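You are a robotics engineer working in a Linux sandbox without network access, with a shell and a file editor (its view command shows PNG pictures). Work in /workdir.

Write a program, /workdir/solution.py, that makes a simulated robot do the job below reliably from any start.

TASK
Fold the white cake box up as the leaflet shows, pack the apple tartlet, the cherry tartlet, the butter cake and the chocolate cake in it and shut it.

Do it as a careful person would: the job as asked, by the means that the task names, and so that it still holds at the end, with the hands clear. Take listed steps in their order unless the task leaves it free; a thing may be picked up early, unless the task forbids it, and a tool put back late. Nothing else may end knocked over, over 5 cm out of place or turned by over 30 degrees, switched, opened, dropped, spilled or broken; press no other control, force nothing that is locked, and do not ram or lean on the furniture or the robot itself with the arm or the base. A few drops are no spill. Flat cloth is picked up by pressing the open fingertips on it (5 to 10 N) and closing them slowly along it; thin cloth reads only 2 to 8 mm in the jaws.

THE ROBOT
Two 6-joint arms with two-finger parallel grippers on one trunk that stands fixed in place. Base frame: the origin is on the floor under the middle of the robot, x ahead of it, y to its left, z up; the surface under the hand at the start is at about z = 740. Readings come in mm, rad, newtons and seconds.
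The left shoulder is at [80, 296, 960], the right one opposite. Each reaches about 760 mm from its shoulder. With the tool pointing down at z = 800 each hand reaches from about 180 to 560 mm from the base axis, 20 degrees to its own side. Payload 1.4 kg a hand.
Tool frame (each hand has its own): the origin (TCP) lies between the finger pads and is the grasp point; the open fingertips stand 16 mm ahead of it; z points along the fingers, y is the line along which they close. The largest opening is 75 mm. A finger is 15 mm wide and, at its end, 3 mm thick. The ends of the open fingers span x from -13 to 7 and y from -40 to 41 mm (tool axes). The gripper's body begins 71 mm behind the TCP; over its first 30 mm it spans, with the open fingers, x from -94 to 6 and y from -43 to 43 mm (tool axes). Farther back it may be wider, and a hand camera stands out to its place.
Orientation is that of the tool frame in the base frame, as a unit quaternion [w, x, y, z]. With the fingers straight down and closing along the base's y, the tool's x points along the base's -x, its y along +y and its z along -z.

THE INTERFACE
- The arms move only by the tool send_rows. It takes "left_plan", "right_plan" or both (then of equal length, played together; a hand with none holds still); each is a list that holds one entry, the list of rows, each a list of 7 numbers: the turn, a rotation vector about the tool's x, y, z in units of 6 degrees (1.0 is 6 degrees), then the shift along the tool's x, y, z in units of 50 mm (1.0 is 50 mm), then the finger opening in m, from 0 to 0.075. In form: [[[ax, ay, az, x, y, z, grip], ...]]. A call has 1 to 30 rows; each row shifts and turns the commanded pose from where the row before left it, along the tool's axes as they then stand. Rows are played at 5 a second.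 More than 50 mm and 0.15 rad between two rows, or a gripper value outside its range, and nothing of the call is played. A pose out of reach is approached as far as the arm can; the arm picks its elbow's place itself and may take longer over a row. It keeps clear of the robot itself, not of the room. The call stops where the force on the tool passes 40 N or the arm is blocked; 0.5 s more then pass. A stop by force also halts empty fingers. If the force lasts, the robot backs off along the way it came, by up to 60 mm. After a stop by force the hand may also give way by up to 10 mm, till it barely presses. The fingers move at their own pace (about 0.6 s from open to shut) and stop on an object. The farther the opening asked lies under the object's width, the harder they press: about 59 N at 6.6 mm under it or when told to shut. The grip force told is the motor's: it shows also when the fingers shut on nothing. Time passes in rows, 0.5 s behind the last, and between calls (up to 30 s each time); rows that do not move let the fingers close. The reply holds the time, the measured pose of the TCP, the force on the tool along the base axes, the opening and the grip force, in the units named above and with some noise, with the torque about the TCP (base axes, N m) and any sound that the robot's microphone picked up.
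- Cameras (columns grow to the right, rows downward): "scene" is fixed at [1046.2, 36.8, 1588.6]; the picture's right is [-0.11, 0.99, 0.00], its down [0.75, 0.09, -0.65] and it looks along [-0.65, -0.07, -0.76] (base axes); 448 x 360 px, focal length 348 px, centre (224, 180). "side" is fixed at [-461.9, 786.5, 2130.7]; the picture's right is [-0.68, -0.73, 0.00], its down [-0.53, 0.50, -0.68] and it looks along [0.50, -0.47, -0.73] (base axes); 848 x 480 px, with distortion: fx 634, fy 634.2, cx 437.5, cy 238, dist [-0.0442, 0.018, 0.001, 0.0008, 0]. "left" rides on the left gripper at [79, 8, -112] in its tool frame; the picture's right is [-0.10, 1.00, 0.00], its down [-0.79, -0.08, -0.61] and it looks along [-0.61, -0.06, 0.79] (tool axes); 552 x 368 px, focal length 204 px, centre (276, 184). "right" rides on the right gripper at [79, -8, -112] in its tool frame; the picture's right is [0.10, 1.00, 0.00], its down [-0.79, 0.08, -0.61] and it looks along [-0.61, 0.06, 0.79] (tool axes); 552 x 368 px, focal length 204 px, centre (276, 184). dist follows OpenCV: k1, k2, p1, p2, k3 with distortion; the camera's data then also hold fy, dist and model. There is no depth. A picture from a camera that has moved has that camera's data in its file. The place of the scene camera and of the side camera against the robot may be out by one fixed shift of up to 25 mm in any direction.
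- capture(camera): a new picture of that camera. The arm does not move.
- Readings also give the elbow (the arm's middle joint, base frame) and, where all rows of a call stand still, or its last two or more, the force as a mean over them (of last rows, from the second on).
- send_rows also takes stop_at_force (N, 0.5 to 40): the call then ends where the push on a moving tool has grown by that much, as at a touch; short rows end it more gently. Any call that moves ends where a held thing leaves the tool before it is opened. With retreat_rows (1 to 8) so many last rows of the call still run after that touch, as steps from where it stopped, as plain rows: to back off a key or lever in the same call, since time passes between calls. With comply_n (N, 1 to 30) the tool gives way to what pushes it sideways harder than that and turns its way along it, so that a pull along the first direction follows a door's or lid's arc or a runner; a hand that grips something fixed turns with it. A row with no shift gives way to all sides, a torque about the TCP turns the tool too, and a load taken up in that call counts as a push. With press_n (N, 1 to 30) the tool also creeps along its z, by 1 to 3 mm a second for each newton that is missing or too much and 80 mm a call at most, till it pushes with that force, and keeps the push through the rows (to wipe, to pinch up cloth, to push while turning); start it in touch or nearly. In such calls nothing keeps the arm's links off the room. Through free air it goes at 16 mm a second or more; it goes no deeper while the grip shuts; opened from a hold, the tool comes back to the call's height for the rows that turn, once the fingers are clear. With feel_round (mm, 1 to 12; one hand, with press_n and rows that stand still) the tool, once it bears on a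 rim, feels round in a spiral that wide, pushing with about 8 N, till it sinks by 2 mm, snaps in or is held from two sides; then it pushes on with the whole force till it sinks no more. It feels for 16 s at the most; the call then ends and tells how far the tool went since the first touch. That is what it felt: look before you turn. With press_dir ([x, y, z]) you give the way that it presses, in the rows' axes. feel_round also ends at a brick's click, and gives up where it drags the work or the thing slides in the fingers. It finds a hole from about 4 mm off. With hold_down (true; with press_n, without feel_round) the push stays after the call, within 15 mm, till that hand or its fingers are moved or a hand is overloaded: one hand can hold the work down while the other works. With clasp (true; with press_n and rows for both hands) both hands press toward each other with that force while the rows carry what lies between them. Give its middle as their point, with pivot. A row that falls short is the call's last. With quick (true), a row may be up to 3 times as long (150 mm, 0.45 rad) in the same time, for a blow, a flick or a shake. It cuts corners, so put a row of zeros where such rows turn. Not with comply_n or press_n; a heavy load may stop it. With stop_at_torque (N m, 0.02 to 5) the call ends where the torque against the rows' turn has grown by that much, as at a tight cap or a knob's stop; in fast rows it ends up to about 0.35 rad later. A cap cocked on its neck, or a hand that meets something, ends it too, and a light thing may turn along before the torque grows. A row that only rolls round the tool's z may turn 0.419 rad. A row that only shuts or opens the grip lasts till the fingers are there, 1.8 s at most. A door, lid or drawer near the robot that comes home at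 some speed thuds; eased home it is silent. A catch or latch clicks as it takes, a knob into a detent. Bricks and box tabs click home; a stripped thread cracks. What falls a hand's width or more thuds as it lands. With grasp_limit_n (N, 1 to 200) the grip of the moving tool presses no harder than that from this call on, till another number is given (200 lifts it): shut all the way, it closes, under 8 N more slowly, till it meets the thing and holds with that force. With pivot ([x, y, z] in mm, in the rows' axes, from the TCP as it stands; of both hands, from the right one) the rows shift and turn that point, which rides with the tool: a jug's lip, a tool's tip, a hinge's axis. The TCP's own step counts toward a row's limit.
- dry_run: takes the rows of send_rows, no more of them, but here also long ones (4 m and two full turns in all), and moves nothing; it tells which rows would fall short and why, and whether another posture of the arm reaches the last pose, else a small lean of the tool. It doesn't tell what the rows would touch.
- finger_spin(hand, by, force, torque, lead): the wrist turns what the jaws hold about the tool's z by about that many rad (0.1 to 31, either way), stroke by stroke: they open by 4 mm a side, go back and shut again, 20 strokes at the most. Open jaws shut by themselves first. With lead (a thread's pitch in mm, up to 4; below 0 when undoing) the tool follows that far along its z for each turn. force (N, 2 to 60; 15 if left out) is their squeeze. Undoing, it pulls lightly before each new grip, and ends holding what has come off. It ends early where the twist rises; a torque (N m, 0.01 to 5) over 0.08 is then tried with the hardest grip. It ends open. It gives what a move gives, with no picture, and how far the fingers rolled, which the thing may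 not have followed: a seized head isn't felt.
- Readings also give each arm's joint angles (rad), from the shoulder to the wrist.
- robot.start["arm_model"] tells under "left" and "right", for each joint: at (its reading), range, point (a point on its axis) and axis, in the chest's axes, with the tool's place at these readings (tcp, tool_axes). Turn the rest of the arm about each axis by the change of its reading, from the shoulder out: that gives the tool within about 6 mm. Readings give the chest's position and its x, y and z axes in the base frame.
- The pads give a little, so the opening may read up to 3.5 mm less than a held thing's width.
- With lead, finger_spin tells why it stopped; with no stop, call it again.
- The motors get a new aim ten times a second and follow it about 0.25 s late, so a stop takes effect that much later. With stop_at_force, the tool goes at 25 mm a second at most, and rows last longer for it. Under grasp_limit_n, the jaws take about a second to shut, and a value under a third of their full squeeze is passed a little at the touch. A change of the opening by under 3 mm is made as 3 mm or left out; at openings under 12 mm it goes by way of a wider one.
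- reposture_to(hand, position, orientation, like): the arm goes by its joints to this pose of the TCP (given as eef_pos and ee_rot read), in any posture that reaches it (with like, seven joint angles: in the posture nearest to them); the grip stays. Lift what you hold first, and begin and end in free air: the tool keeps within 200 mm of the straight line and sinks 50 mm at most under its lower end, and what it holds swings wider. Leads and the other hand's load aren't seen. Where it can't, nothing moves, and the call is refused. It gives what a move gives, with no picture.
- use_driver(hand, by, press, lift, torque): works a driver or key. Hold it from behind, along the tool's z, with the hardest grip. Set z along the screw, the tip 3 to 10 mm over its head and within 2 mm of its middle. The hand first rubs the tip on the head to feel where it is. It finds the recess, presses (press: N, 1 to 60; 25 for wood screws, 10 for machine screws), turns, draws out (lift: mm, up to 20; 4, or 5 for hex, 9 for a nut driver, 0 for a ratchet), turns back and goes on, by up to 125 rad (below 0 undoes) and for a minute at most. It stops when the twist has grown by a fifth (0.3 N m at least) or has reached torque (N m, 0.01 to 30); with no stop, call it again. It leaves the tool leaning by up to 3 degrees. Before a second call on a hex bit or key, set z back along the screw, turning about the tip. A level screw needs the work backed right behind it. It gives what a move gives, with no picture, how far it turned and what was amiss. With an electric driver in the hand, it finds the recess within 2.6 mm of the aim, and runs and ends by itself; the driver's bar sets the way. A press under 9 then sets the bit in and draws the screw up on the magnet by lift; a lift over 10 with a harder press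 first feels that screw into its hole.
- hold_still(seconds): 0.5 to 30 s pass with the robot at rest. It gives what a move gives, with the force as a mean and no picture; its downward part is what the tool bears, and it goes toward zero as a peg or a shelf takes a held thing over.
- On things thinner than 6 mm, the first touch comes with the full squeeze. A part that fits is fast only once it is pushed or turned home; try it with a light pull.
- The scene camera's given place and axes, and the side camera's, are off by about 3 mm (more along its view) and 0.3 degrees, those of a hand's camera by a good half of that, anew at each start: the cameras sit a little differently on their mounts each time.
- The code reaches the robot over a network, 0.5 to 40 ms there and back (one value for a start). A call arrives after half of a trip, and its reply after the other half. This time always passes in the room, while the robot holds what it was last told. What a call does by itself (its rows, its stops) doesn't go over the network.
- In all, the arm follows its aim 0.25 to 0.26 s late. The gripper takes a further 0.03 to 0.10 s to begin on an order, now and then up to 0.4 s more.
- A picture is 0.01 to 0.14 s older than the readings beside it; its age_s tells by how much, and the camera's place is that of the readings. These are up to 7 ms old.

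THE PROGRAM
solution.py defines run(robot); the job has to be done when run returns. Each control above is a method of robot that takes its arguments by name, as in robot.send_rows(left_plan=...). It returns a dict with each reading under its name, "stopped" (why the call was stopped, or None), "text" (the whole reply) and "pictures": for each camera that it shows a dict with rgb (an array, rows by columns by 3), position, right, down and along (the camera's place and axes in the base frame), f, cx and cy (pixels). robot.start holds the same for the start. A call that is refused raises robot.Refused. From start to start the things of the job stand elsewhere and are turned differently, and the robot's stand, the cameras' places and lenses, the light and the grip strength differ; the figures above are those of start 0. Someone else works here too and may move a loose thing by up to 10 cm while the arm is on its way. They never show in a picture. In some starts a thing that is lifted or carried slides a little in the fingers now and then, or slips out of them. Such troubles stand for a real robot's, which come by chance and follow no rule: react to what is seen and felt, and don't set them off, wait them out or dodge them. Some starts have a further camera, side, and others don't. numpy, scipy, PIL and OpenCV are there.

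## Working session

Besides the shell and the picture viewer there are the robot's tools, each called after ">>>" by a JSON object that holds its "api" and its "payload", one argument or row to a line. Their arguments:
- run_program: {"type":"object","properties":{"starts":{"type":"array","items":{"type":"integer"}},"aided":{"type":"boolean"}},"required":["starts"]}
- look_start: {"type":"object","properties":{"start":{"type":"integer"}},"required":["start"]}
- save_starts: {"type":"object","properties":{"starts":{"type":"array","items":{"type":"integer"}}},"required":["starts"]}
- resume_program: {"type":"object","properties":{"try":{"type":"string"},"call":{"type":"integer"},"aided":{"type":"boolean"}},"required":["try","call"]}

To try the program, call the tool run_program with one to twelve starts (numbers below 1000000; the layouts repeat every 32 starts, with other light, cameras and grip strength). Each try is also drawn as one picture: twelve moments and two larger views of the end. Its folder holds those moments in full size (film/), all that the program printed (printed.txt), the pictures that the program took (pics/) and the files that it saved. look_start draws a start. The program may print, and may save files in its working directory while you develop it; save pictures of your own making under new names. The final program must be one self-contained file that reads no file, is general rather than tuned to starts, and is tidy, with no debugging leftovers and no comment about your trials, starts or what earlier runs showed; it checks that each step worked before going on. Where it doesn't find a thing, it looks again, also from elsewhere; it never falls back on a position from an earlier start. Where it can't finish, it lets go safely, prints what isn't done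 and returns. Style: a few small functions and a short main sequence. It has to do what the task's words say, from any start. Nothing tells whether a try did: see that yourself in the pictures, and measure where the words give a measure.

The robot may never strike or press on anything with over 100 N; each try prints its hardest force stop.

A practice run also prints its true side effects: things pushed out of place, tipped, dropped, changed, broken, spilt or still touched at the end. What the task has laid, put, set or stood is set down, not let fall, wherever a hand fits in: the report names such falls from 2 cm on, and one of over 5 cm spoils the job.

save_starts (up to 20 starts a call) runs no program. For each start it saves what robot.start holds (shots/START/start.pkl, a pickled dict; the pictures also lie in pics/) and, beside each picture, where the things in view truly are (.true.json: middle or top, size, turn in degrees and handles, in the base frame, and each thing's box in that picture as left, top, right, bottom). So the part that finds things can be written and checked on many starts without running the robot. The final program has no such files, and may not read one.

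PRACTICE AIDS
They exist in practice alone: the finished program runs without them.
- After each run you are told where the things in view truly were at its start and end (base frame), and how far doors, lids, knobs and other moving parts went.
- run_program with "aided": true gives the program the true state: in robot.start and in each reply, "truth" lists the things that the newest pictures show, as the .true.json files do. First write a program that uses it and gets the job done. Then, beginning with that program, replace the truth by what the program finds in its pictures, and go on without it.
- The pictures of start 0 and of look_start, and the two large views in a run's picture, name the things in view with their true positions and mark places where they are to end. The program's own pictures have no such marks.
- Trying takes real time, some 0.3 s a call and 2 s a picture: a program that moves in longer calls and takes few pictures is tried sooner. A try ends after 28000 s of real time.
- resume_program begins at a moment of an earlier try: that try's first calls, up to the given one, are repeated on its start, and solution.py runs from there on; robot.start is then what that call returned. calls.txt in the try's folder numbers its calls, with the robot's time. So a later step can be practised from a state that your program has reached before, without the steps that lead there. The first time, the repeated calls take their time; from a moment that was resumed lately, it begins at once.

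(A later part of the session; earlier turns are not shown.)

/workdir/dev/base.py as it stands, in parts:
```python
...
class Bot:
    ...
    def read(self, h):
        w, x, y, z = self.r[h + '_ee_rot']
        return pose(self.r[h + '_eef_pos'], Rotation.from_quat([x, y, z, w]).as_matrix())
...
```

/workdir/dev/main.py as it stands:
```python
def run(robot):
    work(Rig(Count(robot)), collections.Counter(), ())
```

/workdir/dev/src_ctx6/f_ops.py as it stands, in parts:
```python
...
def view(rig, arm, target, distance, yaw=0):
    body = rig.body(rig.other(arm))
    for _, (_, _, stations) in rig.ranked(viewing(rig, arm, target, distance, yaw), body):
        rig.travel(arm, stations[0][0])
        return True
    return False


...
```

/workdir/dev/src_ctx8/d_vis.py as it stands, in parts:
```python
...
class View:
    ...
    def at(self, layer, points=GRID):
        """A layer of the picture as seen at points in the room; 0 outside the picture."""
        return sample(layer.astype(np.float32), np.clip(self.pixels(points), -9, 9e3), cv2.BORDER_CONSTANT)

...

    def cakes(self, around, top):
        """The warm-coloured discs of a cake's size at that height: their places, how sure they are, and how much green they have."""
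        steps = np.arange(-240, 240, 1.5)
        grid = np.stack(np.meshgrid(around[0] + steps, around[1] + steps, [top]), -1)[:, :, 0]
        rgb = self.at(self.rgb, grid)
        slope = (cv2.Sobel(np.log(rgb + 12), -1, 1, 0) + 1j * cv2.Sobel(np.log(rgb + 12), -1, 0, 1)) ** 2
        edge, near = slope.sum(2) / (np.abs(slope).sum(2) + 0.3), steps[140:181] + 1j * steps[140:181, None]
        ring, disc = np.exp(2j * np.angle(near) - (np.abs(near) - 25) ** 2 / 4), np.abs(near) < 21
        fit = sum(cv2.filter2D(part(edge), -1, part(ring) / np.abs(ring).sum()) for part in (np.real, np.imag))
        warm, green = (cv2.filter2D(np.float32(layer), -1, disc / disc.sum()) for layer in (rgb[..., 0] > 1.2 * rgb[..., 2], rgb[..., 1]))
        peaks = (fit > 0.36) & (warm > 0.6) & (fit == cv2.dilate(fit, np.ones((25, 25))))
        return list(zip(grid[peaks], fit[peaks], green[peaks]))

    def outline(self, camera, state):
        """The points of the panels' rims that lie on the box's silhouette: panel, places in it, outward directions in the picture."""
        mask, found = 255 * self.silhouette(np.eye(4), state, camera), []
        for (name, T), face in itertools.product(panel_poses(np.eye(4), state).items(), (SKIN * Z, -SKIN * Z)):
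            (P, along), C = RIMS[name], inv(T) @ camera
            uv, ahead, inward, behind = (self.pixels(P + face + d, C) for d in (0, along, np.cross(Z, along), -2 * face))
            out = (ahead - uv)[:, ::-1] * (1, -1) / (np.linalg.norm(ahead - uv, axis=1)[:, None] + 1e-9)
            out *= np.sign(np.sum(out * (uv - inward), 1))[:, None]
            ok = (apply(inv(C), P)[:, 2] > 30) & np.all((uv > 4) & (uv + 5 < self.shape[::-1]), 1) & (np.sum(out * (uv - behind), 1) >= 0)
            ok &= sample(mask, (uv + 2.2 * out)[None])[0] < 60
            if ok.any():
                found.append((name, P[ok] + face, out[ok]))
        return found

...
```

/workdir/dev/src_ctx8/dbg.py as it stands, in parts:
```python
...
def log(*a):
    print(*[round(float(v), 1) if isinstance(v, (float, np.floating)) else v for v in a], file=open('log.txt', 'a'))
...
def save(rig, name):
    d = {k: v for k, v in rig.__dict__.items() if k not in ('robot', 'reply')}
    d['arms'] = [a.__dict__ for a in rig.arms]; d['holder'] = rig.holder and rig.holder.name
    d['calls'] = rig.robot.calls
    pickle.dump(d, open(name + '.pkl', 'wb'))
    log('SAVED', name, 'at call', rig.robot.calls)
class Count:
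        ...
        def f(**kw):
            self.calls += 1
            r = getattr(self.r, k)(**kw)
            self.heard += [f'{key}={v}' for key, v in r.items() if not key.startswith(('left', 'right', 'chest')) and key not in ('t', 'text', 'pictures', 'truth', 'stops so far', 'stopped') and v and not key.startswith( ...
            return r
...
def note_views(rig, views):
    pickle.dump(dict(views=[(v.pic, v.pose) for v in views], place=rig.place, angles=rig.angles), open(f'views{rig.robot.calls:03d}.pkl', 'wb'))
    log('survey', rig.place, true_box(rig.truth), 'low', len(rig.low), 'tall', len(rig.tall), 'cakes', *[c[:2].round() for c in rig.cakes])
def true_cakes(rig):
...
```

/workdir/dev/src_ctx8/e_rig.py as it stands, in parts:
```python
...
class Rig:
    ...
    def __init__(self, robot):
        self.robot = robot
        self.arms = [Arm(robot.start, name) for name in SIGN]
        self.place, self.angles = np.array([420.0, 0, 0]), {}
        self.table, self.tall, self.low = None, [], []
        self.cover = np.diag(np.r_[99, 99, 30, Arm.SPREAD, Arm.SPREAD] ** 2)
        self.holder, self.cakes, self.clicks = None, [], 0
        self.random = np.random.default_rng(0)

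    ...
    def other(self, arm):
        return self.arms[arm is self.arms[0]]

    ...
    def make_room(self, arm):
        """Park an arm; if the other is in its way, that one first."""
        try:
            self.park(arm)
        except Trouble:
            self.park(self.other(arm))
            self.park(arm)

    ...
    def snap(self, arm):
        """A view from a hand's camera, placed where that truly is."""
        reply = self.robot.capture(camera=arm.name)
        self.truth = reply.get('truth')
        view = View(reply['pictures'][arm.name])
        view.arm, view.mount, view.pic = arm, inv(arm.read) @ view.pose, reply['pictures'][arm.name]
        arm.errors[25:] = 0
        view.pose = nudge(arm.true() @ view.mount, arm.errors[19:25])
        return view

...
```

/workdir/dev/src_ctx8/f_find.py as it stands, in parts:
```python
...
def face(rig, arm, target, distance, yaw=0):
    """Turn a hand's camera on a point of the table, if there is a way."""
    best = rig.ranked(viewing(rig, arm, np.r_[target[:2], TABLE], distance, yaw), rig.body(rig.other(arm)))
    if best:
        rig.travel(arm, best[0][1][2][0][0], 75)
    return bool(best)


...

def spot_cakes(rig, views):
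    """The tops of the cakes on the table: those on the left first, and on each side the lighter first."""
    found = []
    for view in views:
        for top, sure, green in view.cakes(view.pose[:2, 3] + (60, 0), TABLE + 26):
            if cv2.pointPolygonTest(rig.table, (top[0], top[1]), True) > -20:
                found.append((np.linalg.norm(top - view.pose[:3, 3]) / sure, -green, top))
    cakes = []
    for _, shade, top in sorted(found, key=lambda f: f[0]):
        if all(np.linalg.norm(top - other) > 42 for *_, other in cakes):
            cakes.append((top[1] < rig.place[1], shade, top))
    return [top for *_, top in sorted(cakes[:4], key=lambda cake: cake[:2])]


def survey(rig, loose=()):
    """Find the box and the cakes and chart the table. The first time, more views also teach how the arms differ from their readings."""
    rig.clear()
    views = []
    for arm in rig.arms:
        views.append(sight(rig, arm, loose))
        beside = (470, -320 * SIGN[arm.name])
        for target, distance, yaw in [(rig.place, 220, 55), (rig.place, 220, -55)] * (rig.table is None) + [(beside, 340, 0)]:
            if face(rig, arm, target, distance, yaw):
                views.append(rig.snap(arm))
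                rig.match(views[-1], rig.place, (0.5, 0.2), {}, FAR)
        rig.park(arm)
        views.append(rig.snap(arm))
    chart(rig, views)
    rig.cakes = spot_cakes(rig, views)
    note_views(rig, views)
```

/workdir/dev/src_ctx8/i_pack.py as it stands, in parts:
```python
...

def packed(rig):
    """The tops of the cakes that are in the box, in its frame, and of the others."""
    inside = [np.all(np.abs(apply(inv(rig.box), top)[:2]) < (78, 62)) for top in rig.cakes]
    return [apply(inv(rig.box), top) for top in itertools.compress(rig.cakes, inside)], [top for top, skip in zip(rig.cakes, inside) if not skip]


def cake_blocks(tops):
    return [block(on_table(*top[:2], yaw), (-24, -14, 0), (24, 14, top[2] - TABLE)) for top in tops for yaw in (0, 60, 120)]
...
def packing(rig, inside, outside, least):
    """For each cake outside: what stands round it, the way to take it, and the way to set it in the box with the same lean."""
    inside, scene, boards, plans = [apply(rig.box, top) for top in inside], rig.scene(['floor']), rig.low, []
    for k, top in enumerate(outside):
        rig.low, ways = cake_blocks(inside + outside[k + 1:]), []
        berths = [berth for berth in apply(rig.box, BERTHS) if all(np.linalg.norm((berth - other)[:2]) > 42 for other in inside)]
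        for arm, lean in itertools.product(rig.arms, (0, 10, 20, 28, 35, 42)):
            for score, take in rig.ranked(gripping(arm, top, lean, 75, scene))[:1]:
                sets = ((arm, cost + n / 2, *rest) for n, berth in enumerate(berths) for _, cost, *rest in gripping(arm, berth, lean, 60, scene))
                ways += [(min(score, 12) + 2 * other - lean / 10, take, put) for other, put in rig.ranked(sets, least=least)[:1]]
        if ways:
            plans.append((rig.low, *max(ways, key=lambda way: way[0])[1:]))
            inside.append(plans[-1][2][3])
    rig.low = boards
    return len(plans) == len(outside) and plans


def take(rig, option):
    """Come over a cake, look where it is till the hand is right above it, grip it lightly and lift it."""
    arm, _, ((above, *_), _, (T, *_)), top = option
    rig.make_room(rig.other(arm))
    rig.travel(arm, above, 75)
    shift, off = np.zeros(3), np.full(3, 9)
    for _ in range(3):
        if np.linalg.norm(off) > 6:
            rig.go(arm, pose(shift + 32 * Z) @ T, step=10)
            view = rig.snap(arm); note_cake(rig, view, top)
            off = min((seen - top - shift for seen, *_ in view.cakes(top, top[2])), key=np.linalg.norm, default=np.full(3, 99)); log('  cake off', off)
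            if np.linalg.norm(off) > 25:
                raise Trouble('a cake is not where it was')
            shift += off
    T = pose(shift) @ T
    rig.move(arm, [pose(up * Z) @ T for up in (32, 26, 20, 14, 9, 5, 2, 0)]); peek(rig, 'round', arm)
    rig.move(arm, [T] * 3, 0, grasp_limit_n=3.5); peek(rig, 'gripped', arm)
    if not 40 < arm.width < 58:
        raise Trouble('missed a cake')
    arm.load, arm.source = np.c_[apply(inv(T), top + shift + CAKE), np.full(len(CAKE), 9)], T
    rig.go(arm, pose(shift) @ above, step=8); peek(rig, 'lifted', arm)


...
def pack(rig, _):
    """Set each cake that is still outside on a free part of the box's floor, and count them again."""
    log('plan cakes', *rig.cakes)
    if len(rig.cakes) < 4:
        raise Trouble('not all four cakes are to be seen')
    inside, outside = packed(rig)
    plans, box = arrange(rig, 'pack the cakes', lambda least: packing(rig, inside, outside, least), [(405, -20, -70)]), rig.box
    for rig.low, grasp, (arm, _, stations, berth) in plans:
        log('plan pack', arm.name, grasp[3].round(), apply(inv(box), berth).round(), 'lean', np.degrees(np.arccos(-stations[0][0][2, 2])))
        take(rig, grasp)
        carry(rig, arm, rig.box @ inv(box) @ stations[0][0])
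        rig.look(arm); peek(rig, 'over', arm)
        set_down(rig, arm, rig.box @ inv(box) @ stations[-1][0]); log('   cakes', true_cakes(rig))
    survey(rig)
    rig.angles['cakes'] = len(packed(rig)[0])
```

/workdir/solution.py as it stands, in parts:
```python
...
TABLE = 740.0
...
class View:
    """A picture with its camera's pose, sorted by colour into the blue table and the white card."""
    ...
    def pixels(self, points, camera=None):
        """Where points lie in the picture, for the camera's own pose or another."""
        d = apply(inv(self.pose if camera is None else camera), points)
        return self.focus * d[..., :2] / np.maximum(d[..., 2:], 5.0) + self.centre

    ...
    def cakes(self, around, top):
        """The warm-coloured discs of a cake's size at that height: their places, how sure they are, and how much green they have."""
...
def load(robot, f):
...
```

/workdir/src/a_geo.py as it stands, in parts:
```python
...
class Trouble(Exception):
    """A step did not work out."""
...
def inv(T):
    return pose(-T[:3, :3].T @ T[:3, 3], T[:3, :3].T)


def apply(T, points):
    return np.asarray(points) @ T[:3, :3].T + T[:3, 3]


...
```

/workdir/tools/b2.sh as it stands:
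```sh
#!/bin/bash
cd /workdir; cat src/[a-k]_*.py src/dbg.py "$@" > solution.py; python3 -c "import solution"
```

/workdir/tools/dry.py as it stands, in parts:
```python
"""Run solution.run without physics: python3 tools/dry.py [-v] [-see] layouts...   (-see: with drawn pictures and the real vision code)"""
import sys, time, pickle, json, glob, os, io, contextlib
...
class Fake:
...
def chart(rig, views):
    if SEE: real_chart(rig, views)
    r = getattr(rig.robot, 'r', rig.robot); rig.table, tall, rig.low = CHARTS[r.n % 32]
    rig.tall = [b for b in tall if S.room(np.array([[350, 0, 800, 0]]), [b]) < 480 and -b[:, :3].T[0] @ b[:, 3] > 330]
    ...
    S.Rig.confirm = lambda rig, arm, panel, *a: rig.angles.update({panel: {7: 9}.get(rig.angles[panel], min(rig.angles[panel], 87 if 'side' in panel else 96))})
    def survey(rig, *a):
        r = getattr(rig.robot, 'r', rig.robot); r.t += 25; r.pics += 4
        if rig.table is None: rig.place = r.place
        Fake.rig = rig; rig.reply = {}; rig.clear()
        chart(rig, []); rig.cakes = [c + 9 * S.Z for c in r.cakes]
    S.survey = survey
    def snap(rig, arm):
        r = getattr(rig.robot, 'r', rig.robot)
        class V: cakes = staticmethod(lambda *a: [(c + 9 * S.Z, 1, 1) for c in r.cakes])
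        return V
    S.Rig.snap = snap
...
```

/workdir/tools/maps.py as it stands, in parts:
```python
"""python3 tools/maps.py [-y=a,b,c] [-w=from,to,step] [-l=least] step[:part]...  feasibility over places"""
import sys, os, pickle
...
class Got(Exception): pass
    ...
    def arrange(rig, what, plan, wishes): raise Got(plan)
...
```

>>> {"api": "run_program", "payload": {
  "starts": [20,13,26,5],
  "aided": true
}}

```text
start 20: the program crashed; ended at 84 s after 39 calls; force stops 0; side effects: none; picture: runs/045_start20/film.png
truly, at the start (base frame, mm): white cake box middle [403.0, 38.0, 741.0], turned -104.0 degrees; apple tartlet middle [360.0, 291.0, 757.0], turned 1.0 degrees; white cake box inside top [405.0, 38.0, 743.0], turned -104.0 degrees; cherry tartlet middle [359.0, 377.0, 757.0], turned 41.0 degrees; butter cake middle [294.0, -331.0, 757.0], turned -6.0 degrees; chocolate cake middle [380.0, -324.0, 757.0], turned 34.0 degrees; white cake box right side middle [377.0, -69.0, 741.0], turned to 0.0 degrees (shut 90.0, open 0.0); white cake box right front ear middle [280.0, -44.0, 741.0], turned to -0.0 degrees (shut 90.0, open 0.0); white cake box left front ear middle [333.0, 169.0, 741.0], turned to -0.0 degrees (shut 90.0, open 0.0); white cake box right back ear middle [471.0, -92.0, 741.0], turned to 0.0 degrees (shut 90.0, open 0.0); white cake box front wall middle [308.0, 62.0, 741.0], turned to -0.0 degrees (shut 90.0, open 0.0); white cake box wall top middle [282.0, 68.0, 741.0], turned to -0.0 degrees (shut 90.0, open 0.0); white cake box inner wall middle [257.0, 75.0, 741.0], turned to 0.0 degrees (shut 90.0, open 0.0); white cake box left side middle [430.0, 145.0, 741.0], turned to 0.0 degrees (shut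 90.0, open 0.0); white cake box back wall middle [498.0, 15.0, 741.0], turned to -0.0 degrees (shut 90.0, open 0.0); tartlet board middle [359.0, 334.0, 744.0], turned 1.0 degrees
truly, at the end (base frame, mm): white cake box middle [403.0, 38.0, 742.0], turned -104.0 degrees; apple tartlet middle [360.0, 291.0, 757.0], turned 1.0 degrees; white cake box inside top [405.0, 38.0, 743.0], turned -104.0 degrees; cherry tartlet middle [359.0, 377.0, 757.0], turned 41.0 degrees; butter cake middle [294.0, -331.0, 757.0], turned -6.0 degrees; chocolate cake middle [380.0, -324.0, 757.0], turned 34.0 degrees; white cake box right side middle [377.0, -68.0, 746.0], turned to 12.0 degrees (shut 90.0, open 0.0); white cake box left side middle [429.0, 145.0, 742.0], turned to 1.2 degrees (shut 90.0, open 0.0); white cake box right front ear middle [280.0, -44.0, 746.0], turned to 0.1 degrees (shut 90.0, open 0.0); white cake box right back ear middle [471.0, -91.0, 747.0], turned to 0.6 degrees (shut 90.0, open 0.0); white cake box left front ear middle [332.0, 169.0, 742.0], turned to 0.1 degrees (shut 90.0, open 0.0); white cake box left back ear middle [524.0, 122.0, 742.0], turned to -0.0 degrees (shut 90.0, open 0.0); white cake box front wall middle [308.0, 61.0, 742.0], turned to 0.8 degrees (shut 90.0, open 0.0); white cake box back wall middle [498.0, 15.0, 742.0], turned to -0.0 degrees (shut 90.0, open 0.0); white cake box wall top middle [282.0, 68.0, 742.0], turned to -0.0 degrees (shut 90.0, open 0.0); white cake box inner wall middle [256.0, 74.0, 743.0], turned to -0.0 degrees (shut 90.0, open 0.0)
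truly, parts that move: white cake box right side turns from 90 (shut) to 0 (open) degrees: 0 at the start, 0 to 38.9 on the way, 12 at the end; white cake box right front ear turns from 90 (shut) to 0 (open) degrees: -0 at the start, -0 to 0.1 on the way, 0.1 at the end; white cake box left front ear turns from 90 (shut) to 0 (open) degrees: -0 at the start, -0 to 0.1 on the way, 0.1 at the end; white cake box right back ear turns from 90 (shut) to 0 (open) degrees: 0 at the start, 0 to 0.6 on the way, 0.6 at the end; white cake box front wall turns from 90 (shut) to 0 (open) degrees: -0 at the start, -0 to 3.8 on the way, 0.8 at the end; white cake box wall top turns from 90 (shut) to 0 (open) degrees: -0 at the start, -0 to -0 on the way, -0 at the end; white cake box inner wall turns from 90 (shut) to 0 (open) degrees: 0 at the start, 0 to 0 on the way, -0 at the end; white cake box left side turns from 90 (shut) to 0 (open) degrees: 0 at the start, 0 to 6.8 on the way, 1.2 at the end
Traceback (most recent call last):
  File "solution.py", line 1576, in run
    work(Rig(Count(robot)), collections.Counter(), ())
    ~~~~^^^^^^^^^^^^^^^^^^^^^^^^^^^^^^^^^^^^^^^^^^^^^^
  File "solution.py", line 1465, in work
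    tries[step] += 1; log('STEP', action.__name__, part, rig.reply['t'] if 't' in rig.reply else ''); save(rig, f'{sum(tries.values()):02d}')
                                                                                                      ~~~~^^^^^^^^^^^^^^^^^^^^^^^^^^^^^^^^^^^
  File "solution.py", line 1504, in save
    pickle.dump(d, open(name + '.pkl', 'wb'))
    ~~~~~~~~~~~^^^^^^^^^^^^^^^^^^^^^^^^^^^^^^
_pickle.PicklingError: Can't pickle <class '<run_path>.View'>: import of module '<run_path>' failed

start 13: the program crashed; ended at 89 s after 39 calls; force stops 0; side effects: none; picture: runs/045_start13/film.png
truly, at the start (base frame, mm): white cake box middle [464.0, 5.0, 741.0], turned -60.0 degrees; apple tartlet middle [501.0, 350.0, 757.0], turned 68.0 degrees; white cake box inside top [465.0, 6.0, 743.0], turned -60.0 degrees; cherry tartlet middle [421.0, 383.0, 757.0], turned 108.0 degrees; butter cake middle [532.0, -303.0, 757.0], turned 75.0 degrees; chocolate cake middle [540.0, -217.0, 757.0], turned 115.0 degrees; white cake box inner wall middle [333.0, -70.0, 741.0], turned to 0.0 degrees (shut 90.0, open 0.0); white cake box wall top middle [356.0, -57.0, 741.0], turned to -0.0 degrees (shut 90.0, open 0.0); white cake box front wall middle [379.0, -44.0, 741.0], turned to -0.0 degrees (shut 90.0, open 0.0); white cake box right front ear middle [432.0, -140.0, 741.0], turned to -0.0 degrees (shut 90.0, open 0.0); white cake box left front ear middle [322.0, 51.0, 741.0], turned to -0.0 degrees (shut 90.0, open 0.0); white cake box right side middle [519.0, -90.0, 741.0], turned to 0.0 degrees (shut 90.0, open 0.0); white cake box left side middle [409.0, 101.0, 741.0], turned to 0.0 degrees (shut 90.0, open 0.0);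 cake board middle [536.0, -260.0, 744.0], turned -5.0 degrees; white cake box back wall middle [548.0, 54.0, 741.0], turned to -0.0 degrees (shut 90.0, open 0.0); tartlet board middle [461.0, 367.0, 744.0], turned 68.0 degrees
truly, at the end (base frame, mm): white cake box middle [462.0, 4.0, 742.0], turned -60.0 degrees; apple tartlet middle [501.0, 350.0, 757.0], turned 68.0 degrees; white cake box inside top [464.0, 5.0, 743.0], turned -60.0 degrees; cherry tartlet middle [421.0, 383.0, 757.0], turned 108.0 degrees; butter cake middle [532.0, -303.0, 757.0], turned 75.0 degrees; chocolate cake middle [540.0, -217.0, 757.0], turned 115.0 degrees; white cake box right side middle [516.0, -91.0, 747.0], turned to 12.6 degrees (shut 90.0, open 0.0); white cake box left side middle [408.0, 100.0, 742.0], turned to 1.2 degrees (shut 90.0, open 0.0); white cake box right front ear middle [429.0, -140.0, 747.0], turned to 0.3 degrees (shut 90.0, open 0.0); white cake box left back ear middle [492.0, 148.0, 742.0], turned to -0.0 degrees (shut 90.0, open 0.0); white cake box left front ear middle [321.0, 50.0, 742.0], turned to -0.0 degrees (shut 90.0, open 0.0); white cake box front wall middle [377.0, -44.0, 742.0], turned to 0.9 degrees (shut 90.0, open 0.0); white cake box right back ear middle [601.0, -43.0, 747.0], turned to 0.0 degrees (shut 90.0, open 0.0); white cake box wall top middle [354.0, -58.0, 742.0], turned to -0.0 degrees (shut 90.0, open 0.0); white cake box inner wall middle [331.0, -71.0, 743.0], turned to -0.0 degrees (shut 90.0, open 0.0); white cake box back wall middle [547.0, 52.0, 742.0], turned to -0.0 degrees (shut 90.0, open 0.0)
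truly, parts that move: white cake box inner wall turns from 90 (shut) to 0 (open) degrees: 0 at the start, 0 to 0 on the way, -0 at the end; white cake box wall top turns from 90 (shut) to 0 (open) degrees: -0 at the start, -0 to -0 on the way, -0 at the end; white cake box front wall turns from 90 (shut) to 0 (open) degrees: -0 at the start, -0 to 4.4 on the way, 0.9 at the end; white cake box right front ear turns from 90 (shut) to 0 (open) degrees: -0 at the start, -0 to 0.3 on the way, 0.3 at the end; white cake box left front ear turns from 90 (shut) to 0 (open) degrees: -0 at the start, -0 to -0 on the way, -0 at the end; white cake box right side turns from 90 (shut) to 0 (open) degrees: 0 at the start, 0 to 39.7 on the way, 12.6 at the end; white cake box left side turns from 90 (shut) to 0 (open) degrees: 0 at the start, 0 to 7.8 on the way, 1.2 at the end; white cake box back wall turns from 90 (shut) to 0 (open) degrees: -0 at the start, -0 to 12.1 on the way, -0 at the end
Traceback (most recent call last):
  File "solution.py", line 1576, in run
    work(Rig(Count(robot)), collections.Counter(), ())
    ~~~~^^^^^^^^^^^^^^^^^^^^^^^^^^^^^^^^^^^^^^^^^^^^^^
  File "solution.py", line 1465, in work
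    tries[step] += 1; log('STEP', action.__name__, part, rig.reply['t'] if 't' in rig.reply else ''); save(rig, f'{sum(tries.values()):02d}')
                                                                                                      ~~~~^^^^^^^^^^^^^^^^^^^^^^^^^^^^^^^^^^^
  File "solution.py", line 1504, in save
    pickle.dump(d, open(name + '.pkl', 'wb'))
    ~~~~~~~~~~~^^^^^^^^^^^^^^^^^^^^^^^^^^^^^^
_pickle.PicklingError: Can't pickle <class '<run_path>.View'>: import of module '<run_path>' failed

start 26: the program crashed; ended at 88 s after 39 calls; force stops 0; side effects: none; picture: runs/045_start26/film.png
truly, at the start (base frame, mm): white cake box middle [358.0, 48.0, 741.0], turned 161.0 degrees; apple tartlet middle [350.0, 440.0, 757.0], turned -156.0 degrees; white cake box inside top [358.0, 47.0, 743.0], turned 161.0 degrees; cherry tartlet middle [386.0, 361.0, 757.0], turned -116.0 degrees; butter cake middle [530.0, -313.0, 757.0], turned -178.0 degrees; chocolate cake middle [446.0, -332.0, 757.0], turned -138.0 degrees; white cake box inner wall middle [407.0, 192.0, 741.0], turned to 0.0 degrees (shut 90.0, open 0.0); white cake box wall top middle [398.0, 167.0, 741.0], turned to -0.0 degrees (shut 90.0, open 0.0); white cake box front wall middle [390.0, 141.0, 741.0], turned to -0.0 degrees (shut 90.0, open 0.0); white cake box right front ear middle [286.0, 178.0, 741.0], turned to -0.0 degrees (shut 90.0, open 0.0); white cake box left front ear middle [494.0, 108.0, 741.0], turned to -0.0 degrees (shut 90.0, open 0.0); white cake box right lid wing middle [202.0, -103.0, 741.0], turned to 0.0 degrees (shut 90.0, open 0.0); white cake box lid middle [297.0, -132.0, 741.0], turned to 0.0 degrees (shut 90.0, open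 0.0); white cake box back wall middle [327.0, -44.0, 741.0], turned to -0.0 degrees (shut 90.0, open 0.0); white cake box right back ear middle [223.0, -8.0, 741.0], turned to 0.0 degrees (shut 90.0, open 0.0); tartlet board middle [368.0, 401.0, 744.0], turned -156.0 degrees
truly, at the end (base frame, mm): white cake box middle [354.0, 46.0, 742.0], turned 159.0 degrees; apple tartlet middle [350.0, 440.0, 757.0], turned -156.0 degrees; white cake box inside top [353.0, 44.0, 743.0], turned 159.0 degrees; cherry tartlet middle [386.0, 361.0, 757.0], turned -116.0 degrees; butter cake middle [530.0, -313.0, 757.0], turned -178.0 degrees; chocolate cake middle [446.0, -332.0, 757.0], turned -138.0 degrees; white cake box right side middle [251.0, 85.0, 745.0], turned to 9.0 degrees (shut 90.0, open 0.0); white cake box right front ear middle [287.0, 178.0, 745.0], turned to 0.4 degrees (shut 90.0, open 0.0); white cake box left back ear middle [422.0, -84.0, 742.0], turned to -0.0 degrees (shut 90.0, open 0.0); white cake box left side middle [457.0, 6.0, 742.0], turned to 0.9 degrees (shut 90.0, open 0.0); white cake box front wall middle [389.0, 137.0, 742.0], turned to 0.7 degrees (shut 90.0, open 0.0); white cake box wall top middle [399.0, 162.0, 742.0], turned to -0.0 degrees (shut 90.0, open 0.0); white cake box right back ear middle [217.0, -6.0, 745.0], turned to 0.0 degrees (shut 90.0, open 0.0); white cake box back wall middle [319.0, -45.0, 742.0], turned to 0.0 degrees (shut 90.0, open 0.0); white cake box inner wall middle [408.0, 187.0, 742.0], turned to -0.0 degrees (shut 90.0, open 0.0); white cake box left lid wing middle [378.0, -170.0, 742.0], turned to -0.0 degrees (shut 90.0, open 0.0)
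truly, parts that move: white cake box inner wall turns from 90 (shut) to 0 (open) degrees: 0 at the start, 0 to 0 on the way, -0 at the end; white cake box wall top turns from 90 (shut) to 0 (open) degrees: -0 at the start, -0 to -0 on the way, -0 at the end; white cake box front wall turns from 90 (shut) to 0 (open) degrees: -0 at the start, -0 to 4.7 on the way, 0.7 at the end; white cake box right front ear turns from 90 (shut) to 0 (open) degrees: -0 at the start, -0 to 0.4 on the way, 0.4 at the end; white cake box left front ear turns from 90 (shut) to 0 (open) degrees: -0 at the start, -0 to -0 on the way, -0 at the end; white cake box right lid wing turns from 90 (shut) to 0 (open) degrees: 0 at the start, 0 to 0 on the way, 0 at the end; white cake box lid turns from 90 (shut) to 0 (open) degrees: 0 at the start, 0 to 0 on the way, 0 at the end; white cake box back wall turns from 90 (shut) to 0 (open) degrees: -0 at the start, -0 to 10.5 on the way, 0 at the end
Traceback (most recent call last):
  File "solution.py", line 1576, in run
    work(Rig(Count(robot)), collections.Counter(), ())
    ~~~~^^^^^^^^^^^^^^^^^^^^^^^^^^^^^^^^^^^^^^^^^^^^^^
  File "solution.py", line 1465, in work
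    tries[step] += 1; log('STEP', action.__name__, part, rig.reply['t'] if 't' in rig.reply else ''); save(rig, f'{sum(tries.values()):02d}')
                                                                                                      ~~~~^^^^^^^^^^^^^^^^^^^^^^^^^^^^^^^^^^^
  File "solution.py", line 1504, in save
    pickle.dump(d, open(name + '.pkl', 'wb'))
    ~~~~~~~~~~~^^^^^^^^^^^^^^^^^^^^^^^^^^^^^^
_pickle.PicklingError: Can't pickle <class '<run_path>.View'>: import of module '<run_path>' failed

start 5: the program crashed; ended at 86 s after 37 calls; force stops 0; side effects: none; picture: runs/045_start5/film.png
truly, at the start (base frame, mm): white cake box middle [402.0, 20.0, 741.0], turned -111.0 degrees; apple tartlet middle [459.0, 272.0, 757.0], turned -11.0 degrees; white cake box inside top [403.0, 20.0, 743.0], turned -111.0 degrees; cherry tartlet middle [475.0, 356.0, 757.0], turned 29.0 degrees; butter cake middle [408.0, -265.0, 757.0], turned 178.0 degrees; chocolate cake middle [323.0, -277.0, 757.0], turned -142.0 degrees; white cake box left front ear middle [348.0, 159.0, 741.0], turned to -0.0 degrees (shut 90.0, open 0.0); white cake box right side middle [362.0, -83.0, 741.0], turned to 0.0 degrees (shut 90.0, open 0.0); cake board middle [365.0, -271.0, 744.0], turned 98.0 degrees; white cake box right back ear middle [453.0, -117.0, 741.0], turned to 0.0 degrees (shut 90.0, open 0.0); white cake box left side middle [441.0, 123.0, 741.0], turned to 0.0 degrees (shut 90.0, open 0.0); white cake box front wall middle [311.0, 55.0, 741.0], turned to -0.0 degrees (shut 90.0, open 0.0); white cake box wall top middle [285.0, 65.0, 741.0], turned to -0.0 degrees (shut 90.0, open 0.0); white cake box right front ear middle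 [269.0, -47.0, 741.0], turned to -0.0 degrees (shut 90.0, open 0.0); white cake box inner wall middle [261.0, 74.0, 741.0], turned to 0.0 degrees (shut 90.0, open 0.0); tartlet board middle [467.0, 314.0, 744.0], turned -11.0 degrees
truly, at the end (base frame, mm): white cake box middle [400.0, 20.0, 742.0], turned -111.0 degrees; apple tartlet middle [459.0, 272.0, 757.0], turned -11.0 degrees; white cake box inside top [402.0, 19.0, 743.0], turned -111.0 degrees; cherry tartlet middle [475.0, 356.0, 757.0], turned 29.0 degrees; butter cake middle [408.0, -265.0, 757.0], turned 178.0 degrees; chocolate cake middle [323.0, -277.0, 757.0], turned -142.0 degrees; white cake box right side middle [361.0, -82.0, 747.0], turned to 12.2 degrees (shut 90.0, open 0.0); white cake box left side middle [440.0, 123.0, 742.0], turned to 1.2 degrees (shut 90.0, open 0.0); white cake box right back ear middle [452.0, -117.0, 747.0], turned to 0.7 degrees (shut 90.0, open 0.0); white cake box right front ear middle [268.0, -46.0, 747.0], turned to 0.1 degrees (shut 90.0, open 0.0); white cake box left front ear middle [347.0, 158.0, 742.0], turned to -0.0 degrees (shut 90.0, open 0.0); white cake box left back ear middle [530.0, 88.0, 742.0], turned to -0.0 degrees (shut 90.0, open 0.0); white cake box front wall middle [309.0, 55.0, 742.0], turned to 0.9 degrees (shut 90.0, open 0.0); white cake box back wall middle [492.0, -15.0, 742.0], turned to -0.0 degrees (shut 90.0, open 0.0); white cake box wall top middle [284.0, 65.0, 742.0], turned to -0.0 degrees (shut 90.0, open 0.0); white cake box inner wall middle [259.0, 74.0, 743.0], turned to -0.0 degrees (shut 90.0, open 0.0)
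truly, parts that move: white cake box left front ear turns from 90 (shut) to 0 (open) degrees: -0 at the start, -0 to -0 on the way, -0 at the end; white cake box right side turns from 90 (shut) to 0 (open) degrees: 0 at the start, 0 to 39.4 on the way, 12.2 at the end; white cake box right back ear turns from 90 (shut) to 0 (open) degrees: 0 at the start, 0 to 0.7 on the way, 0.7 at the end; white cake box left side turns from 90 (shut) to 0 (open) degrees: 0 at the start, 0 to 6.6 on the way, 1.2 at the end; white cake box front wall turns from 90 (shut) to 0 (open) degrees: -0 at the start, -0 to 3.8 on the way, 0.9 at the end; white cake box wall top turns from 90 (shut) to 0 (open) degrees: -0 at the start, -0 to -0 on the way, -0 at the end; white cake box right front ear turns from 90 (shut) to 0 (open) degrees: -0 at the start, -0 to 0.1 on the way, 0.1 at the end; white cake box inner wall turns from 90 (shut) to 0 (open) degrees: 0 at the start, 0 to 0 on the way, -0 at the end
Traceback (most recent call last):
  File "solution.py", line 1576, in run
    work(Rig(Count(robot)), collections.Counter(), ())
    ~~~~^^^^^^^^^^^^^^^^^^^^^^^^^^^^^^^^^^^^^^^^^^^^^^
  File "solution.py", line 1465, in work
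    tries[step] += 1; log('STEP', action.__name__, part, rig.reply['t'] if 't' in rig.reply else ''); save(rig, f'{sum(tries.values()):02d}')
                                                                                                      ~~~~^^^^^^^^^^^^^^^^^^^^^^^^^^^^^^^^^^^
  File "solution.py", line 1504, in save
    pickle.dump(d, open(name + '.pkl', 'wb'))
    ~~~~~~~~~~~^^^^^^^^^^^^^^^^^^^^^^^^^^^^^^
_pickle.PicklingError: Can't pickle <class '<run_path>.View'>: import of module '<run_path>' failed
```

```bash
cd /workdir && python3 - <<'E'
p='src/dbg.py'; s=open(p).read()
s=s.replace("if k not in ('robot', 'reply')}","if k not in ('robot', 'reply', 'view')}")
s+='''
def harmless(f):
    def g(*a, **k):
        try: return f(*a, **k)
        except Exception as e: log('DEBUG ERROR', f.__name__, repr(e))
    return g
record, peek, save, note_views, true_cakes, note_cake = map(harmless, (record, peek, save, note_views, true_cakes, note_cake))
'''
open(p,'w').write(s)
E
tools/b2.sh dev/main.py; cat tools/L; cut -c1-220 runs/045_start20/log.txt; grep -h "survey\|look3" runs/045_start{5,13,26}/log.txt | cut -c1-200
```

```text
#!/bin/bash
# last run's log (or the one named)
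d=${1:-$(ls /workdir/runs | tail -1)}; cut -c1-${2:-260} /workdir/runs/$d/log.txt; tail -3 /workdir/runs/$d/printed.txt 2>/dev/null
RESYNC right [ 0.1 -1.   1.7 -0.5 -0.5 -0.4]
  look6 252 253 305 [ 8.9 -7.2 -4.4 -1.6 -1.4  0.4]  
  look8 168 177 239 [-0.   0.6 -1.9  0.4 -0.2 -0.2]  
RESYNC right [-0.1  0.9 -1.5  0.3  0.6  0.5]
  look11 141 141 265 [ 2.1  0.4 -1.1  0.2  0.1 -0.2]  
  look13 200 200 200 [-0.1 -1.5 -1.8  0.1  0.1  0.4]  
  look17 227 234 307 [ 1.2 20.2 11.1  2.   0.6 -0.3]  
  look19 189 190 277 [-7.6 -6.7 -3.9 -0.8  0.5  1. ]  
  look21 160 164 214 [ 0.5 -0.4  2.4  0.1  0.2 -0.1]  
  look23 194 195 196 [ 4.9  1.3  1.9 -0.  -0.  -0.5]  
survey [ 397.1   40.  -103.9] [ 403.   38.  741. -104.    0.] low 2 tall 4 cakes [349. 289.] [381. 248.] [ 293. -330.] [ 381. -324.]
STEP pry right side 55.5
SAVED 01 at call 25
plan pry up the right side ('left', 0.0) ('right', np.float64(0.0))
  look27 160 165 199 [-5.2 -3.2 -1.1 -0.3 -0.3 -0. ]  
  look30 159 161 272 [ 2.4  2.4  1.6  0.2 -0.  -0.1]  
 32 edge off [ 3.8 -1.7  1.7] [ 0.1 -0.7  0.3] F [-6.3 -1.2  4.2] w 45.5 2.8 oF [-0.   0.6 26.4] | [ 403.   38.  742. -104.    0.] 
 34 top off [ 0.6 -2.9 -2.1] [-0.9 -0.2  0.4] F [-6.1 -2.6  0.7] w 45.5 2.3 oF [-0.2  1.1 26.9] | [ 398.   19.  796. -104.   39.] bac=11.9 fro=3.8 ls=6.8 rs=38.9
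 38 pried off [-1.5 -1.8 -3.7] [-0.7  0.3  0.1] F [ 0.4  0.1 -0.7] w 45.1 0.1 oF [ 0.2 -0.7 -1.1] | [ 403.   38.  742. -104.    0.] rs=12.0
  look39 165 170 283 [-0.5  0.5  2.1  0.3 -0.1  0.2] right side:11.5/12.0 
STEP pry left side 84.3
survey [ 385.2   20.3 -110.9] [ 402.   20.  741. -111.    0.] low 2 tall 4 cakes [441. 274.] [456. 358.] [ 401. -263.] [ 313. -273.]
  look37 193 198 282 [ 0.1  1.1  2.4  0.2 -0.1  0.2] right side:11.5/12.2 
survey [457.9  -0.3 -60.4] [464.   5. 741. -60.   0.] low 2 tall 1 cakes [493. 345.] [414. 378.] [ 520. -308.] [ 528. -225.]
  look30 176 180 267 [-0.3  3.1  3.5  0.1  0.2 -0.1]  
  look39 191 194 278 [-1.   0.1  1.   0.1  0.2 -0.2] right side:11.6/12.6 
survey [362.   43.8 162.4] [358.  48. 741. 161.   0.] low 2 tall 4 cakes [347. 432.] [382. 352.] [ 521. -312.] [ 442. -330.]
  look30 163 166 204 [-12.2  -1.5  -5.1  -0.2   0.2  -0.1]  
  look39 157 163 203 [-7.7  5.6  5.7  0.3  2.  -1.5] right side:8.4/9.0 
```

```bash
cd /workdir && cat > tools/cakeviews.py <<'E'
"""python3 tools/cakeviews.py runs/X/viewsNNN.pkl ...: candidates in each survey view; first file drawn"""
import sys,pickle; sys.path.insert(0,'/workdir')
from solution import *
from PIL import Image
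for n,f in enumerate(sys.argv[1:]):
    d=pickle.load(open(f,'rb')); ims=[]; print(f)
    for k,(pic,P) in enumerate(d['views']):
        v=View(pic); v.pose=P; cs=v.cakes(P[:2,3]+(60,0),TABLE+26); im=pic['rgb'].copy()
        print('  ',k,P[:3,3].round(),*[f'({t[0]:.0f},{t[1]:.0f}) s{s:.2f} d{np.linalg.norm(t-P[:3,3]):.0f}' for t,s,g in cs])
        for t,s,g in cs:
            a=np.linspace(0,6.28,30); cv2.polylines(im,[np.int32(v.pixels(t+25*np.c_[np.cos(a),np.sin(a),0*a]))],True,(0,255,0))
        ims.append(im)
    if n==0:
        ims+=[0*im]*(-len(ims)%3); Image.fromarray(np.vstack([np.hstack(ims[i:i+3]) for i in range(0,len(ims),3)])).resize((1242,276*len(ims)//3)).save('/workdir/view/out.png')
E
python3 tools/cakeviews.py runs/045_start20/views*.pkl runs/045_start5/views*.pkl
```

```text
runs/045_start20/views025.pkl
   0 [ 330.  -85. 1029.]
   1 [401. -36. 949.]
   2 [329.  24. 942.] (381,248) s0.37 d289
   3 [ 329. -323. 1051.] (381,-324) s0.82 d289
   4 [ 191. -308. 1059.] (293,-330) s0.57 d311 (376,-320) s0.90 d346
   5 [ 300.  129. 1040.]
   6 [338.  23. 955.]
   7 [405.  85. 952.]
   8 [ 331.  324. 1052.]
   9 [ 190.  309. 1060.] (349,289) s0.51 d335 (347,373) s0.39 d340
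runs/045_start5/views023.pkl
   0 [ 326.  -88. 1033.]
   1 [438. -14. 958.]
   2 [351.  48. 958.]
   3 [ 329. -323. 1051.] (401,-263) s0.75 d300
   4 [ 190. -306. 1058.] (313,-273) s0.91 d318 (394,-261) s0.76 d359
   5 [ 292.  122. 1038.]
   6 [327.   6. 954.]
   7 [400.  68. 952.]
   8 [ 331.  328. 1051.] (441,274) s0.52 d310 (456,358) s0.57 d312
   9 [ 188.  308. 1060.] (442,270) s0.55 d390 (455,356) s0.57 d400
```

View /workdir/view/out.png

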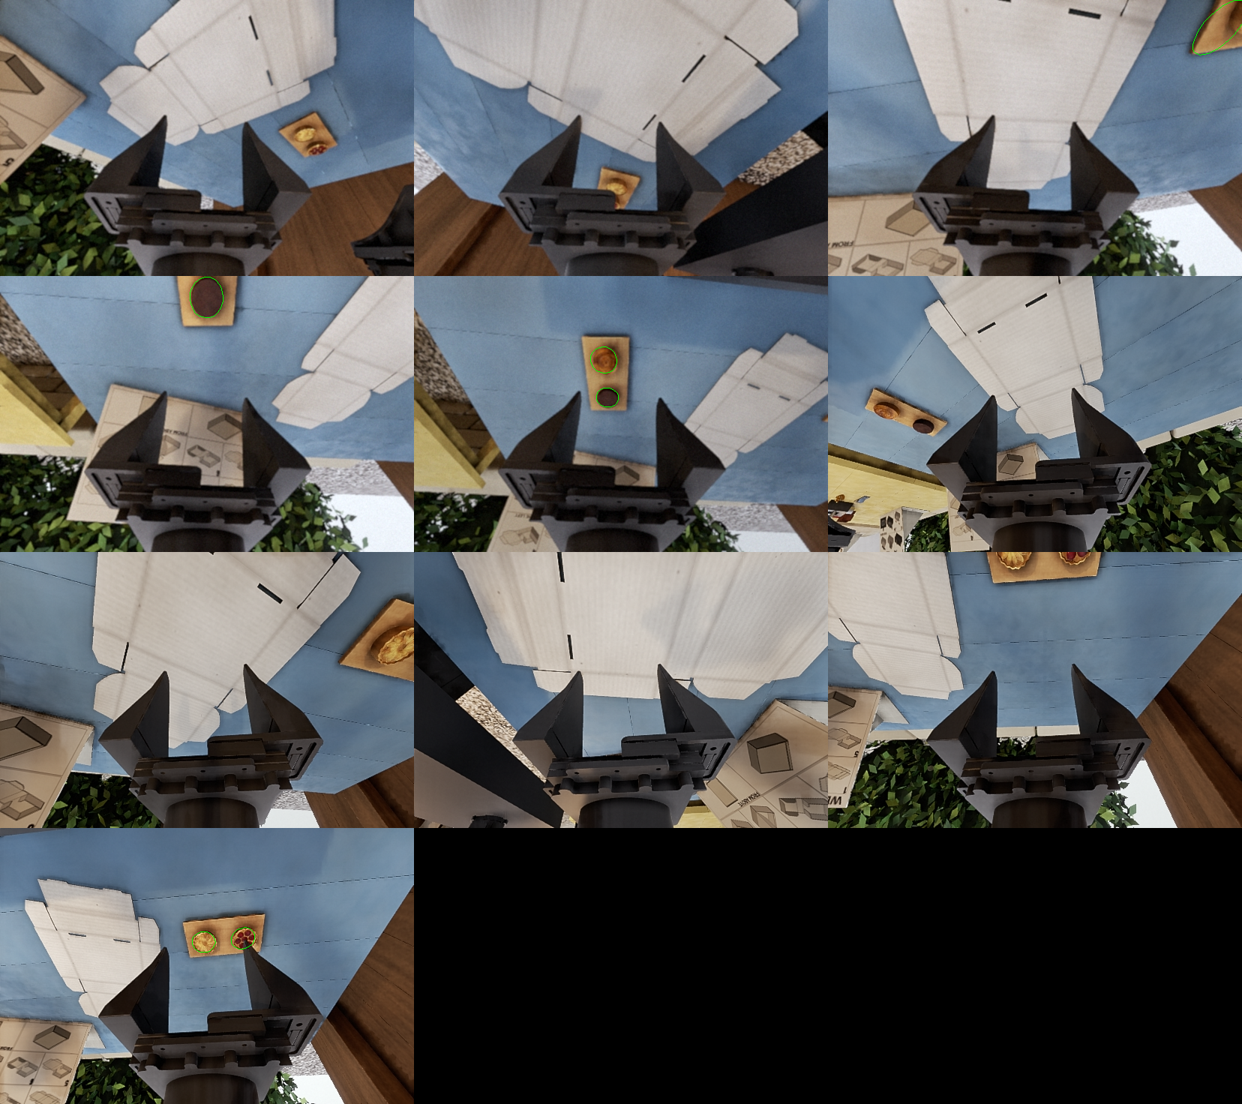

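```bash
cd /workdir && python3 - <<'E'
p='src/f_find.py'; s=open(p).read()
a=s.index('def spot_cakes('); b=s.index('def survey(')
s=s[:a]+s[b:]
s=s.replace("    rig.cakes = spot_cakes(rig, views)\n","")
s=s.replace("Find the box and the cakes and chart the table.","Find the box and chart the table.")
s=s.rstrip('\n')+'''


def spot_cakes(rig):
    """Look into the box and at the low things, if need be from more sides. Returns the cakes' tops: those on the left first, and there the lighter."""
    found, places = [], [np.r_[rig.place[:2], TABLE + 21]] + [np.r_[-b[:, 3] @ b[:, :2], TABLE + 26] for b in rig.low]
    for yaw in (0, 60, -60):
        for place in places:
            arm = rig.arms[int(place[1] > 0)]
            rig.make_room(rig.other(arm))
            if face(rig, arm, place, 250, yaw):
                found += rig.snap(arm).cakes(place); note_cake(rig, rig.last, place)
        cakes = []
        for sure, green, top in sorted(found, key=lambda cake: -cake[0]):
            if sure > 0.42 and all(np.linalg.norm(top - other) > 42 for *_, other in cakes):
                cakes.append((top[1] < rig.place[1], -green, top))
        log('cakes seen', *[(round(float(f[0]), 2), f[2][:2].round()) for f in found])
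        if len(cakes) >= 4:
            return [top for *_, top in sorted(cakes[:4], key=lambda cake: cake[:2])]
    raise Trouble('not all four cakes are to be seen')


'''
open(p,'w').write(s)
p='src/d_vis.py'; s=open(p).read()
a=s.index('    def cakes('); b=s.index('    def outline(')
s=s[:a]+'''    def cakes(self, around):
        """The warm-coloured discs of a cake's size near a point and at its height: how sure they are, how much green they have, and their places."""
        steps = np.arange(-80, 81) * 1.5
        grid = around + np.stack(np.meshgrid(steps, steps, [0]), -1)[:, :, 0]
        rgb = self.at(self.rgb, grid)
        slope = (cv2.Sobel(np.log(rgb + 12), -1, 1, 0) + 1j * cv2.Sobel(np.log(rgb + 12), -1, 0, 1)) ** 2
        edge, near = slope.sum(2) / (np.abs(slope).sum(2) + 0.3), steps[60:101] + 1j * steps[60:101, None]
        ring, disc = np.exp(2j * np.angle(near) - (np.abs(near) - 25) ** 2 / 4), np.abs(near) < 21
        over = lambda layer, kernel: cv2.filter2D(np.float32(layer), -1, kernel, borderType=cv2.BORDER_CONSTANT)
        fit = sum(over(part(edge), part(ring) / np.abs(ring).sum()) for part in (np.real, np.imag))
        warm, green = (over(layer, disc / disc.sum()) for layer in (rgb[..., 0] > 1.2 * rgb[..., 2], rgb[..., 1]))
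        peaks = (fit > 0.36) & (warm > 0.6) & (fit == cv2.dilate(fit, np.ones((25, 25))))
        return list(zip(fit[peaks], green[peaks], grid[peaks]))

'''+s[b:]
open(p,'w').write(s)
p='src/i_pack.py'; s=open(p).read()
s=s.replace('''def packed(rig):
    """The tops of the cakes that are in the box, in its frame, and of the others."""
    inside = [np.all(np.abs(apply(inv(rig.box), top)[:2]) < (78, 62)) for top in rig.cakes]
    return [apply(inv(rig.box), top) for top in itertools.compress(rig.cakes, inside)], [top for top, skip in zip(rig.cakes, inside) if not skip]
''','''def packed(rig):
    """The tops of the cakes that are seen in the box, in its frame, and of the others."""
    tops = np.array(spot_cakes(rig))
    local = apply(inv(rig.box), tops)
    inside = np.all(np.abs(local[:, :2]) < (78, 62), 1)
    return list(local[inside]), list(tops[~inside])
''')
s=s.replace("for seen, *_ in view.cakes(top, top[2])","for *_, seen in view.cakes(top)")
s=s.replace('''    log('plan cakes', *rig.cakes)
    if len(rig.cakes) < 4:
        raise Trouble('not all four cakes are to be seen')
''','')
s=s.replace('''    survey(rig)
    rig.angles['cakes']''','''    rig.angles['cakes']''')
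s=s.replace("    rig.angles['cakes'] = len(packed(rig)[0])","    rig.low = boards\n    rig.angles['cakes'] = len(packed(rig)[0])")
s=s.replace("    plans, box = arrange(rig, 'pack the cakes', lambda least: packing(rig, inside, outside, least), [(390, 0, -75), (400, 0, -45), (400, 0, -15)]), rig.box","XX")
s=s.replace("    plans, box = arrange(rig, 'pack the cakes', lambda least: packing(rig, inside, outside, least), [(405, -20, -70)]), rig.box\n","    plans = arrange(rig, 'pack the cakes', lambda least: packing(rig, inside, outside, least), [(390, 0, -75), (400, 0, -15)])\n    box, boards = rig.box, rig.low\n")
open(p,'w').write(s)
p='src/e_rig.py'; s=open(p).read()
s=s.replace("self.holder, self.cakes, self.clicks = None, [], 0","self.holder, self.clicks = None, 0")
s=s.replace("        view = View(reply['pictures'][arm.name])\n","        view = View(reply['pictures'][arm.name]); self.last = view\n")
open(p,'w').write(s)
p='src/dbg.py'; s=open(p).read()
s=s.replace(", 'cakes', *[c[:2].round() for c in rig.cakes])",")").replace("('robot', 'reply', 'view')","('robot', 'reply', 'view', 'last')")
open(p,'w').write(s)
p='tools/dry.py'; s=open(p).read()
s=s.replace("chart(rig, []); rig.cakes = [c + 9 * S.Z for c in r.cakes]","chart(rig, [])")
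s=s.replace("lambda *a: [(c + 9 * S.Z, 1, 1) for c in r.cakes])\n        return V","lambda p: [(1, -k, c + 9 * S.Z) for k, c in enumerate(r.cakes) if np.linalg.norm(c - p) < 100])\n        rig.last = V\n        return V")
open(p,'w').write(s)
p='tools/maps.py'; s=open(p).read()
s=s.replace("rig.cakes = [","S.spot_cakes = lambda rig: [")
open(p,'w').write(s)
E
tail -22 src/i_pack.py; tools/b2.sh dev/main.py; python3 tools/dry.py 20 13 26 5 | cut -c1-200;  python3 tools/dry.py -see 20 13 | cut -c1-200
```

```text
        rig.travel(arm, T)


def set_down(rig, arm, T):
    rig.move(arm, [pose(up * Z) @ T for up in (54, 47, 40, 33, 26, 19, 12, 7, 3, 1, 0, -1)]); peek(rig, 'set', arm)
    arm.load = NO_LOAD
    rig.move(arm, [T] * 3 + line(T, pose(60 * Z) @ T, 8), 60, grasp_limit_n=200); peek(rig, 'left', arm)


def pack(rig, _):
    """Set each cake that is still outside on a free part of the box's floor, and count them again."""
    inside, outside = packed(rig)
    plans = arrange(rig, 'pack the cakes', lambda least: packing(rig, inside, outside, least), [(390, 0, -75), (400, 0, -15)])
    box, boards = rig.box, rig.low
    for rig.low, grasp, (arm, _, stations, berth) in plans:
        log('plan pack', arm.name, grasp[3].round(), apply(inv(box), berth).round(), 'lean', np.degrees(np.arccos(-stations[0][0][2, 2])))
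        take(rig, grasp)
        carry(rig, arm, rig.box @ inv(box) @ stations[0][0])
        rig.look(arm); peek(rig, 'over', arm)
        set_down(rig, arm, rig.box @ inv(box) @ stations[-1][0]); log('   cakes', true_cakes(rig))
    rig.low = boards
    rig.angles['cakes'] = len(packed(rig)[0])
20: ok sim 980s cpu 13s moves 6
13: ok sim 991s cpu 10s moves 5
26: ok sim 980s cpu 9s moves 5
5: ok sim 989s cpu 11s moves 6
20: TROUBLE the right side is not seen to stay up @4 after bend the right side at [ 401.   37. -104.] sim 154s cpu 4s moves 0
13: TROUBLE the right side is not seen to stay up @4 after bend the right side at [460.   2. -61.] sim 161s cpu 4s moves 0
```

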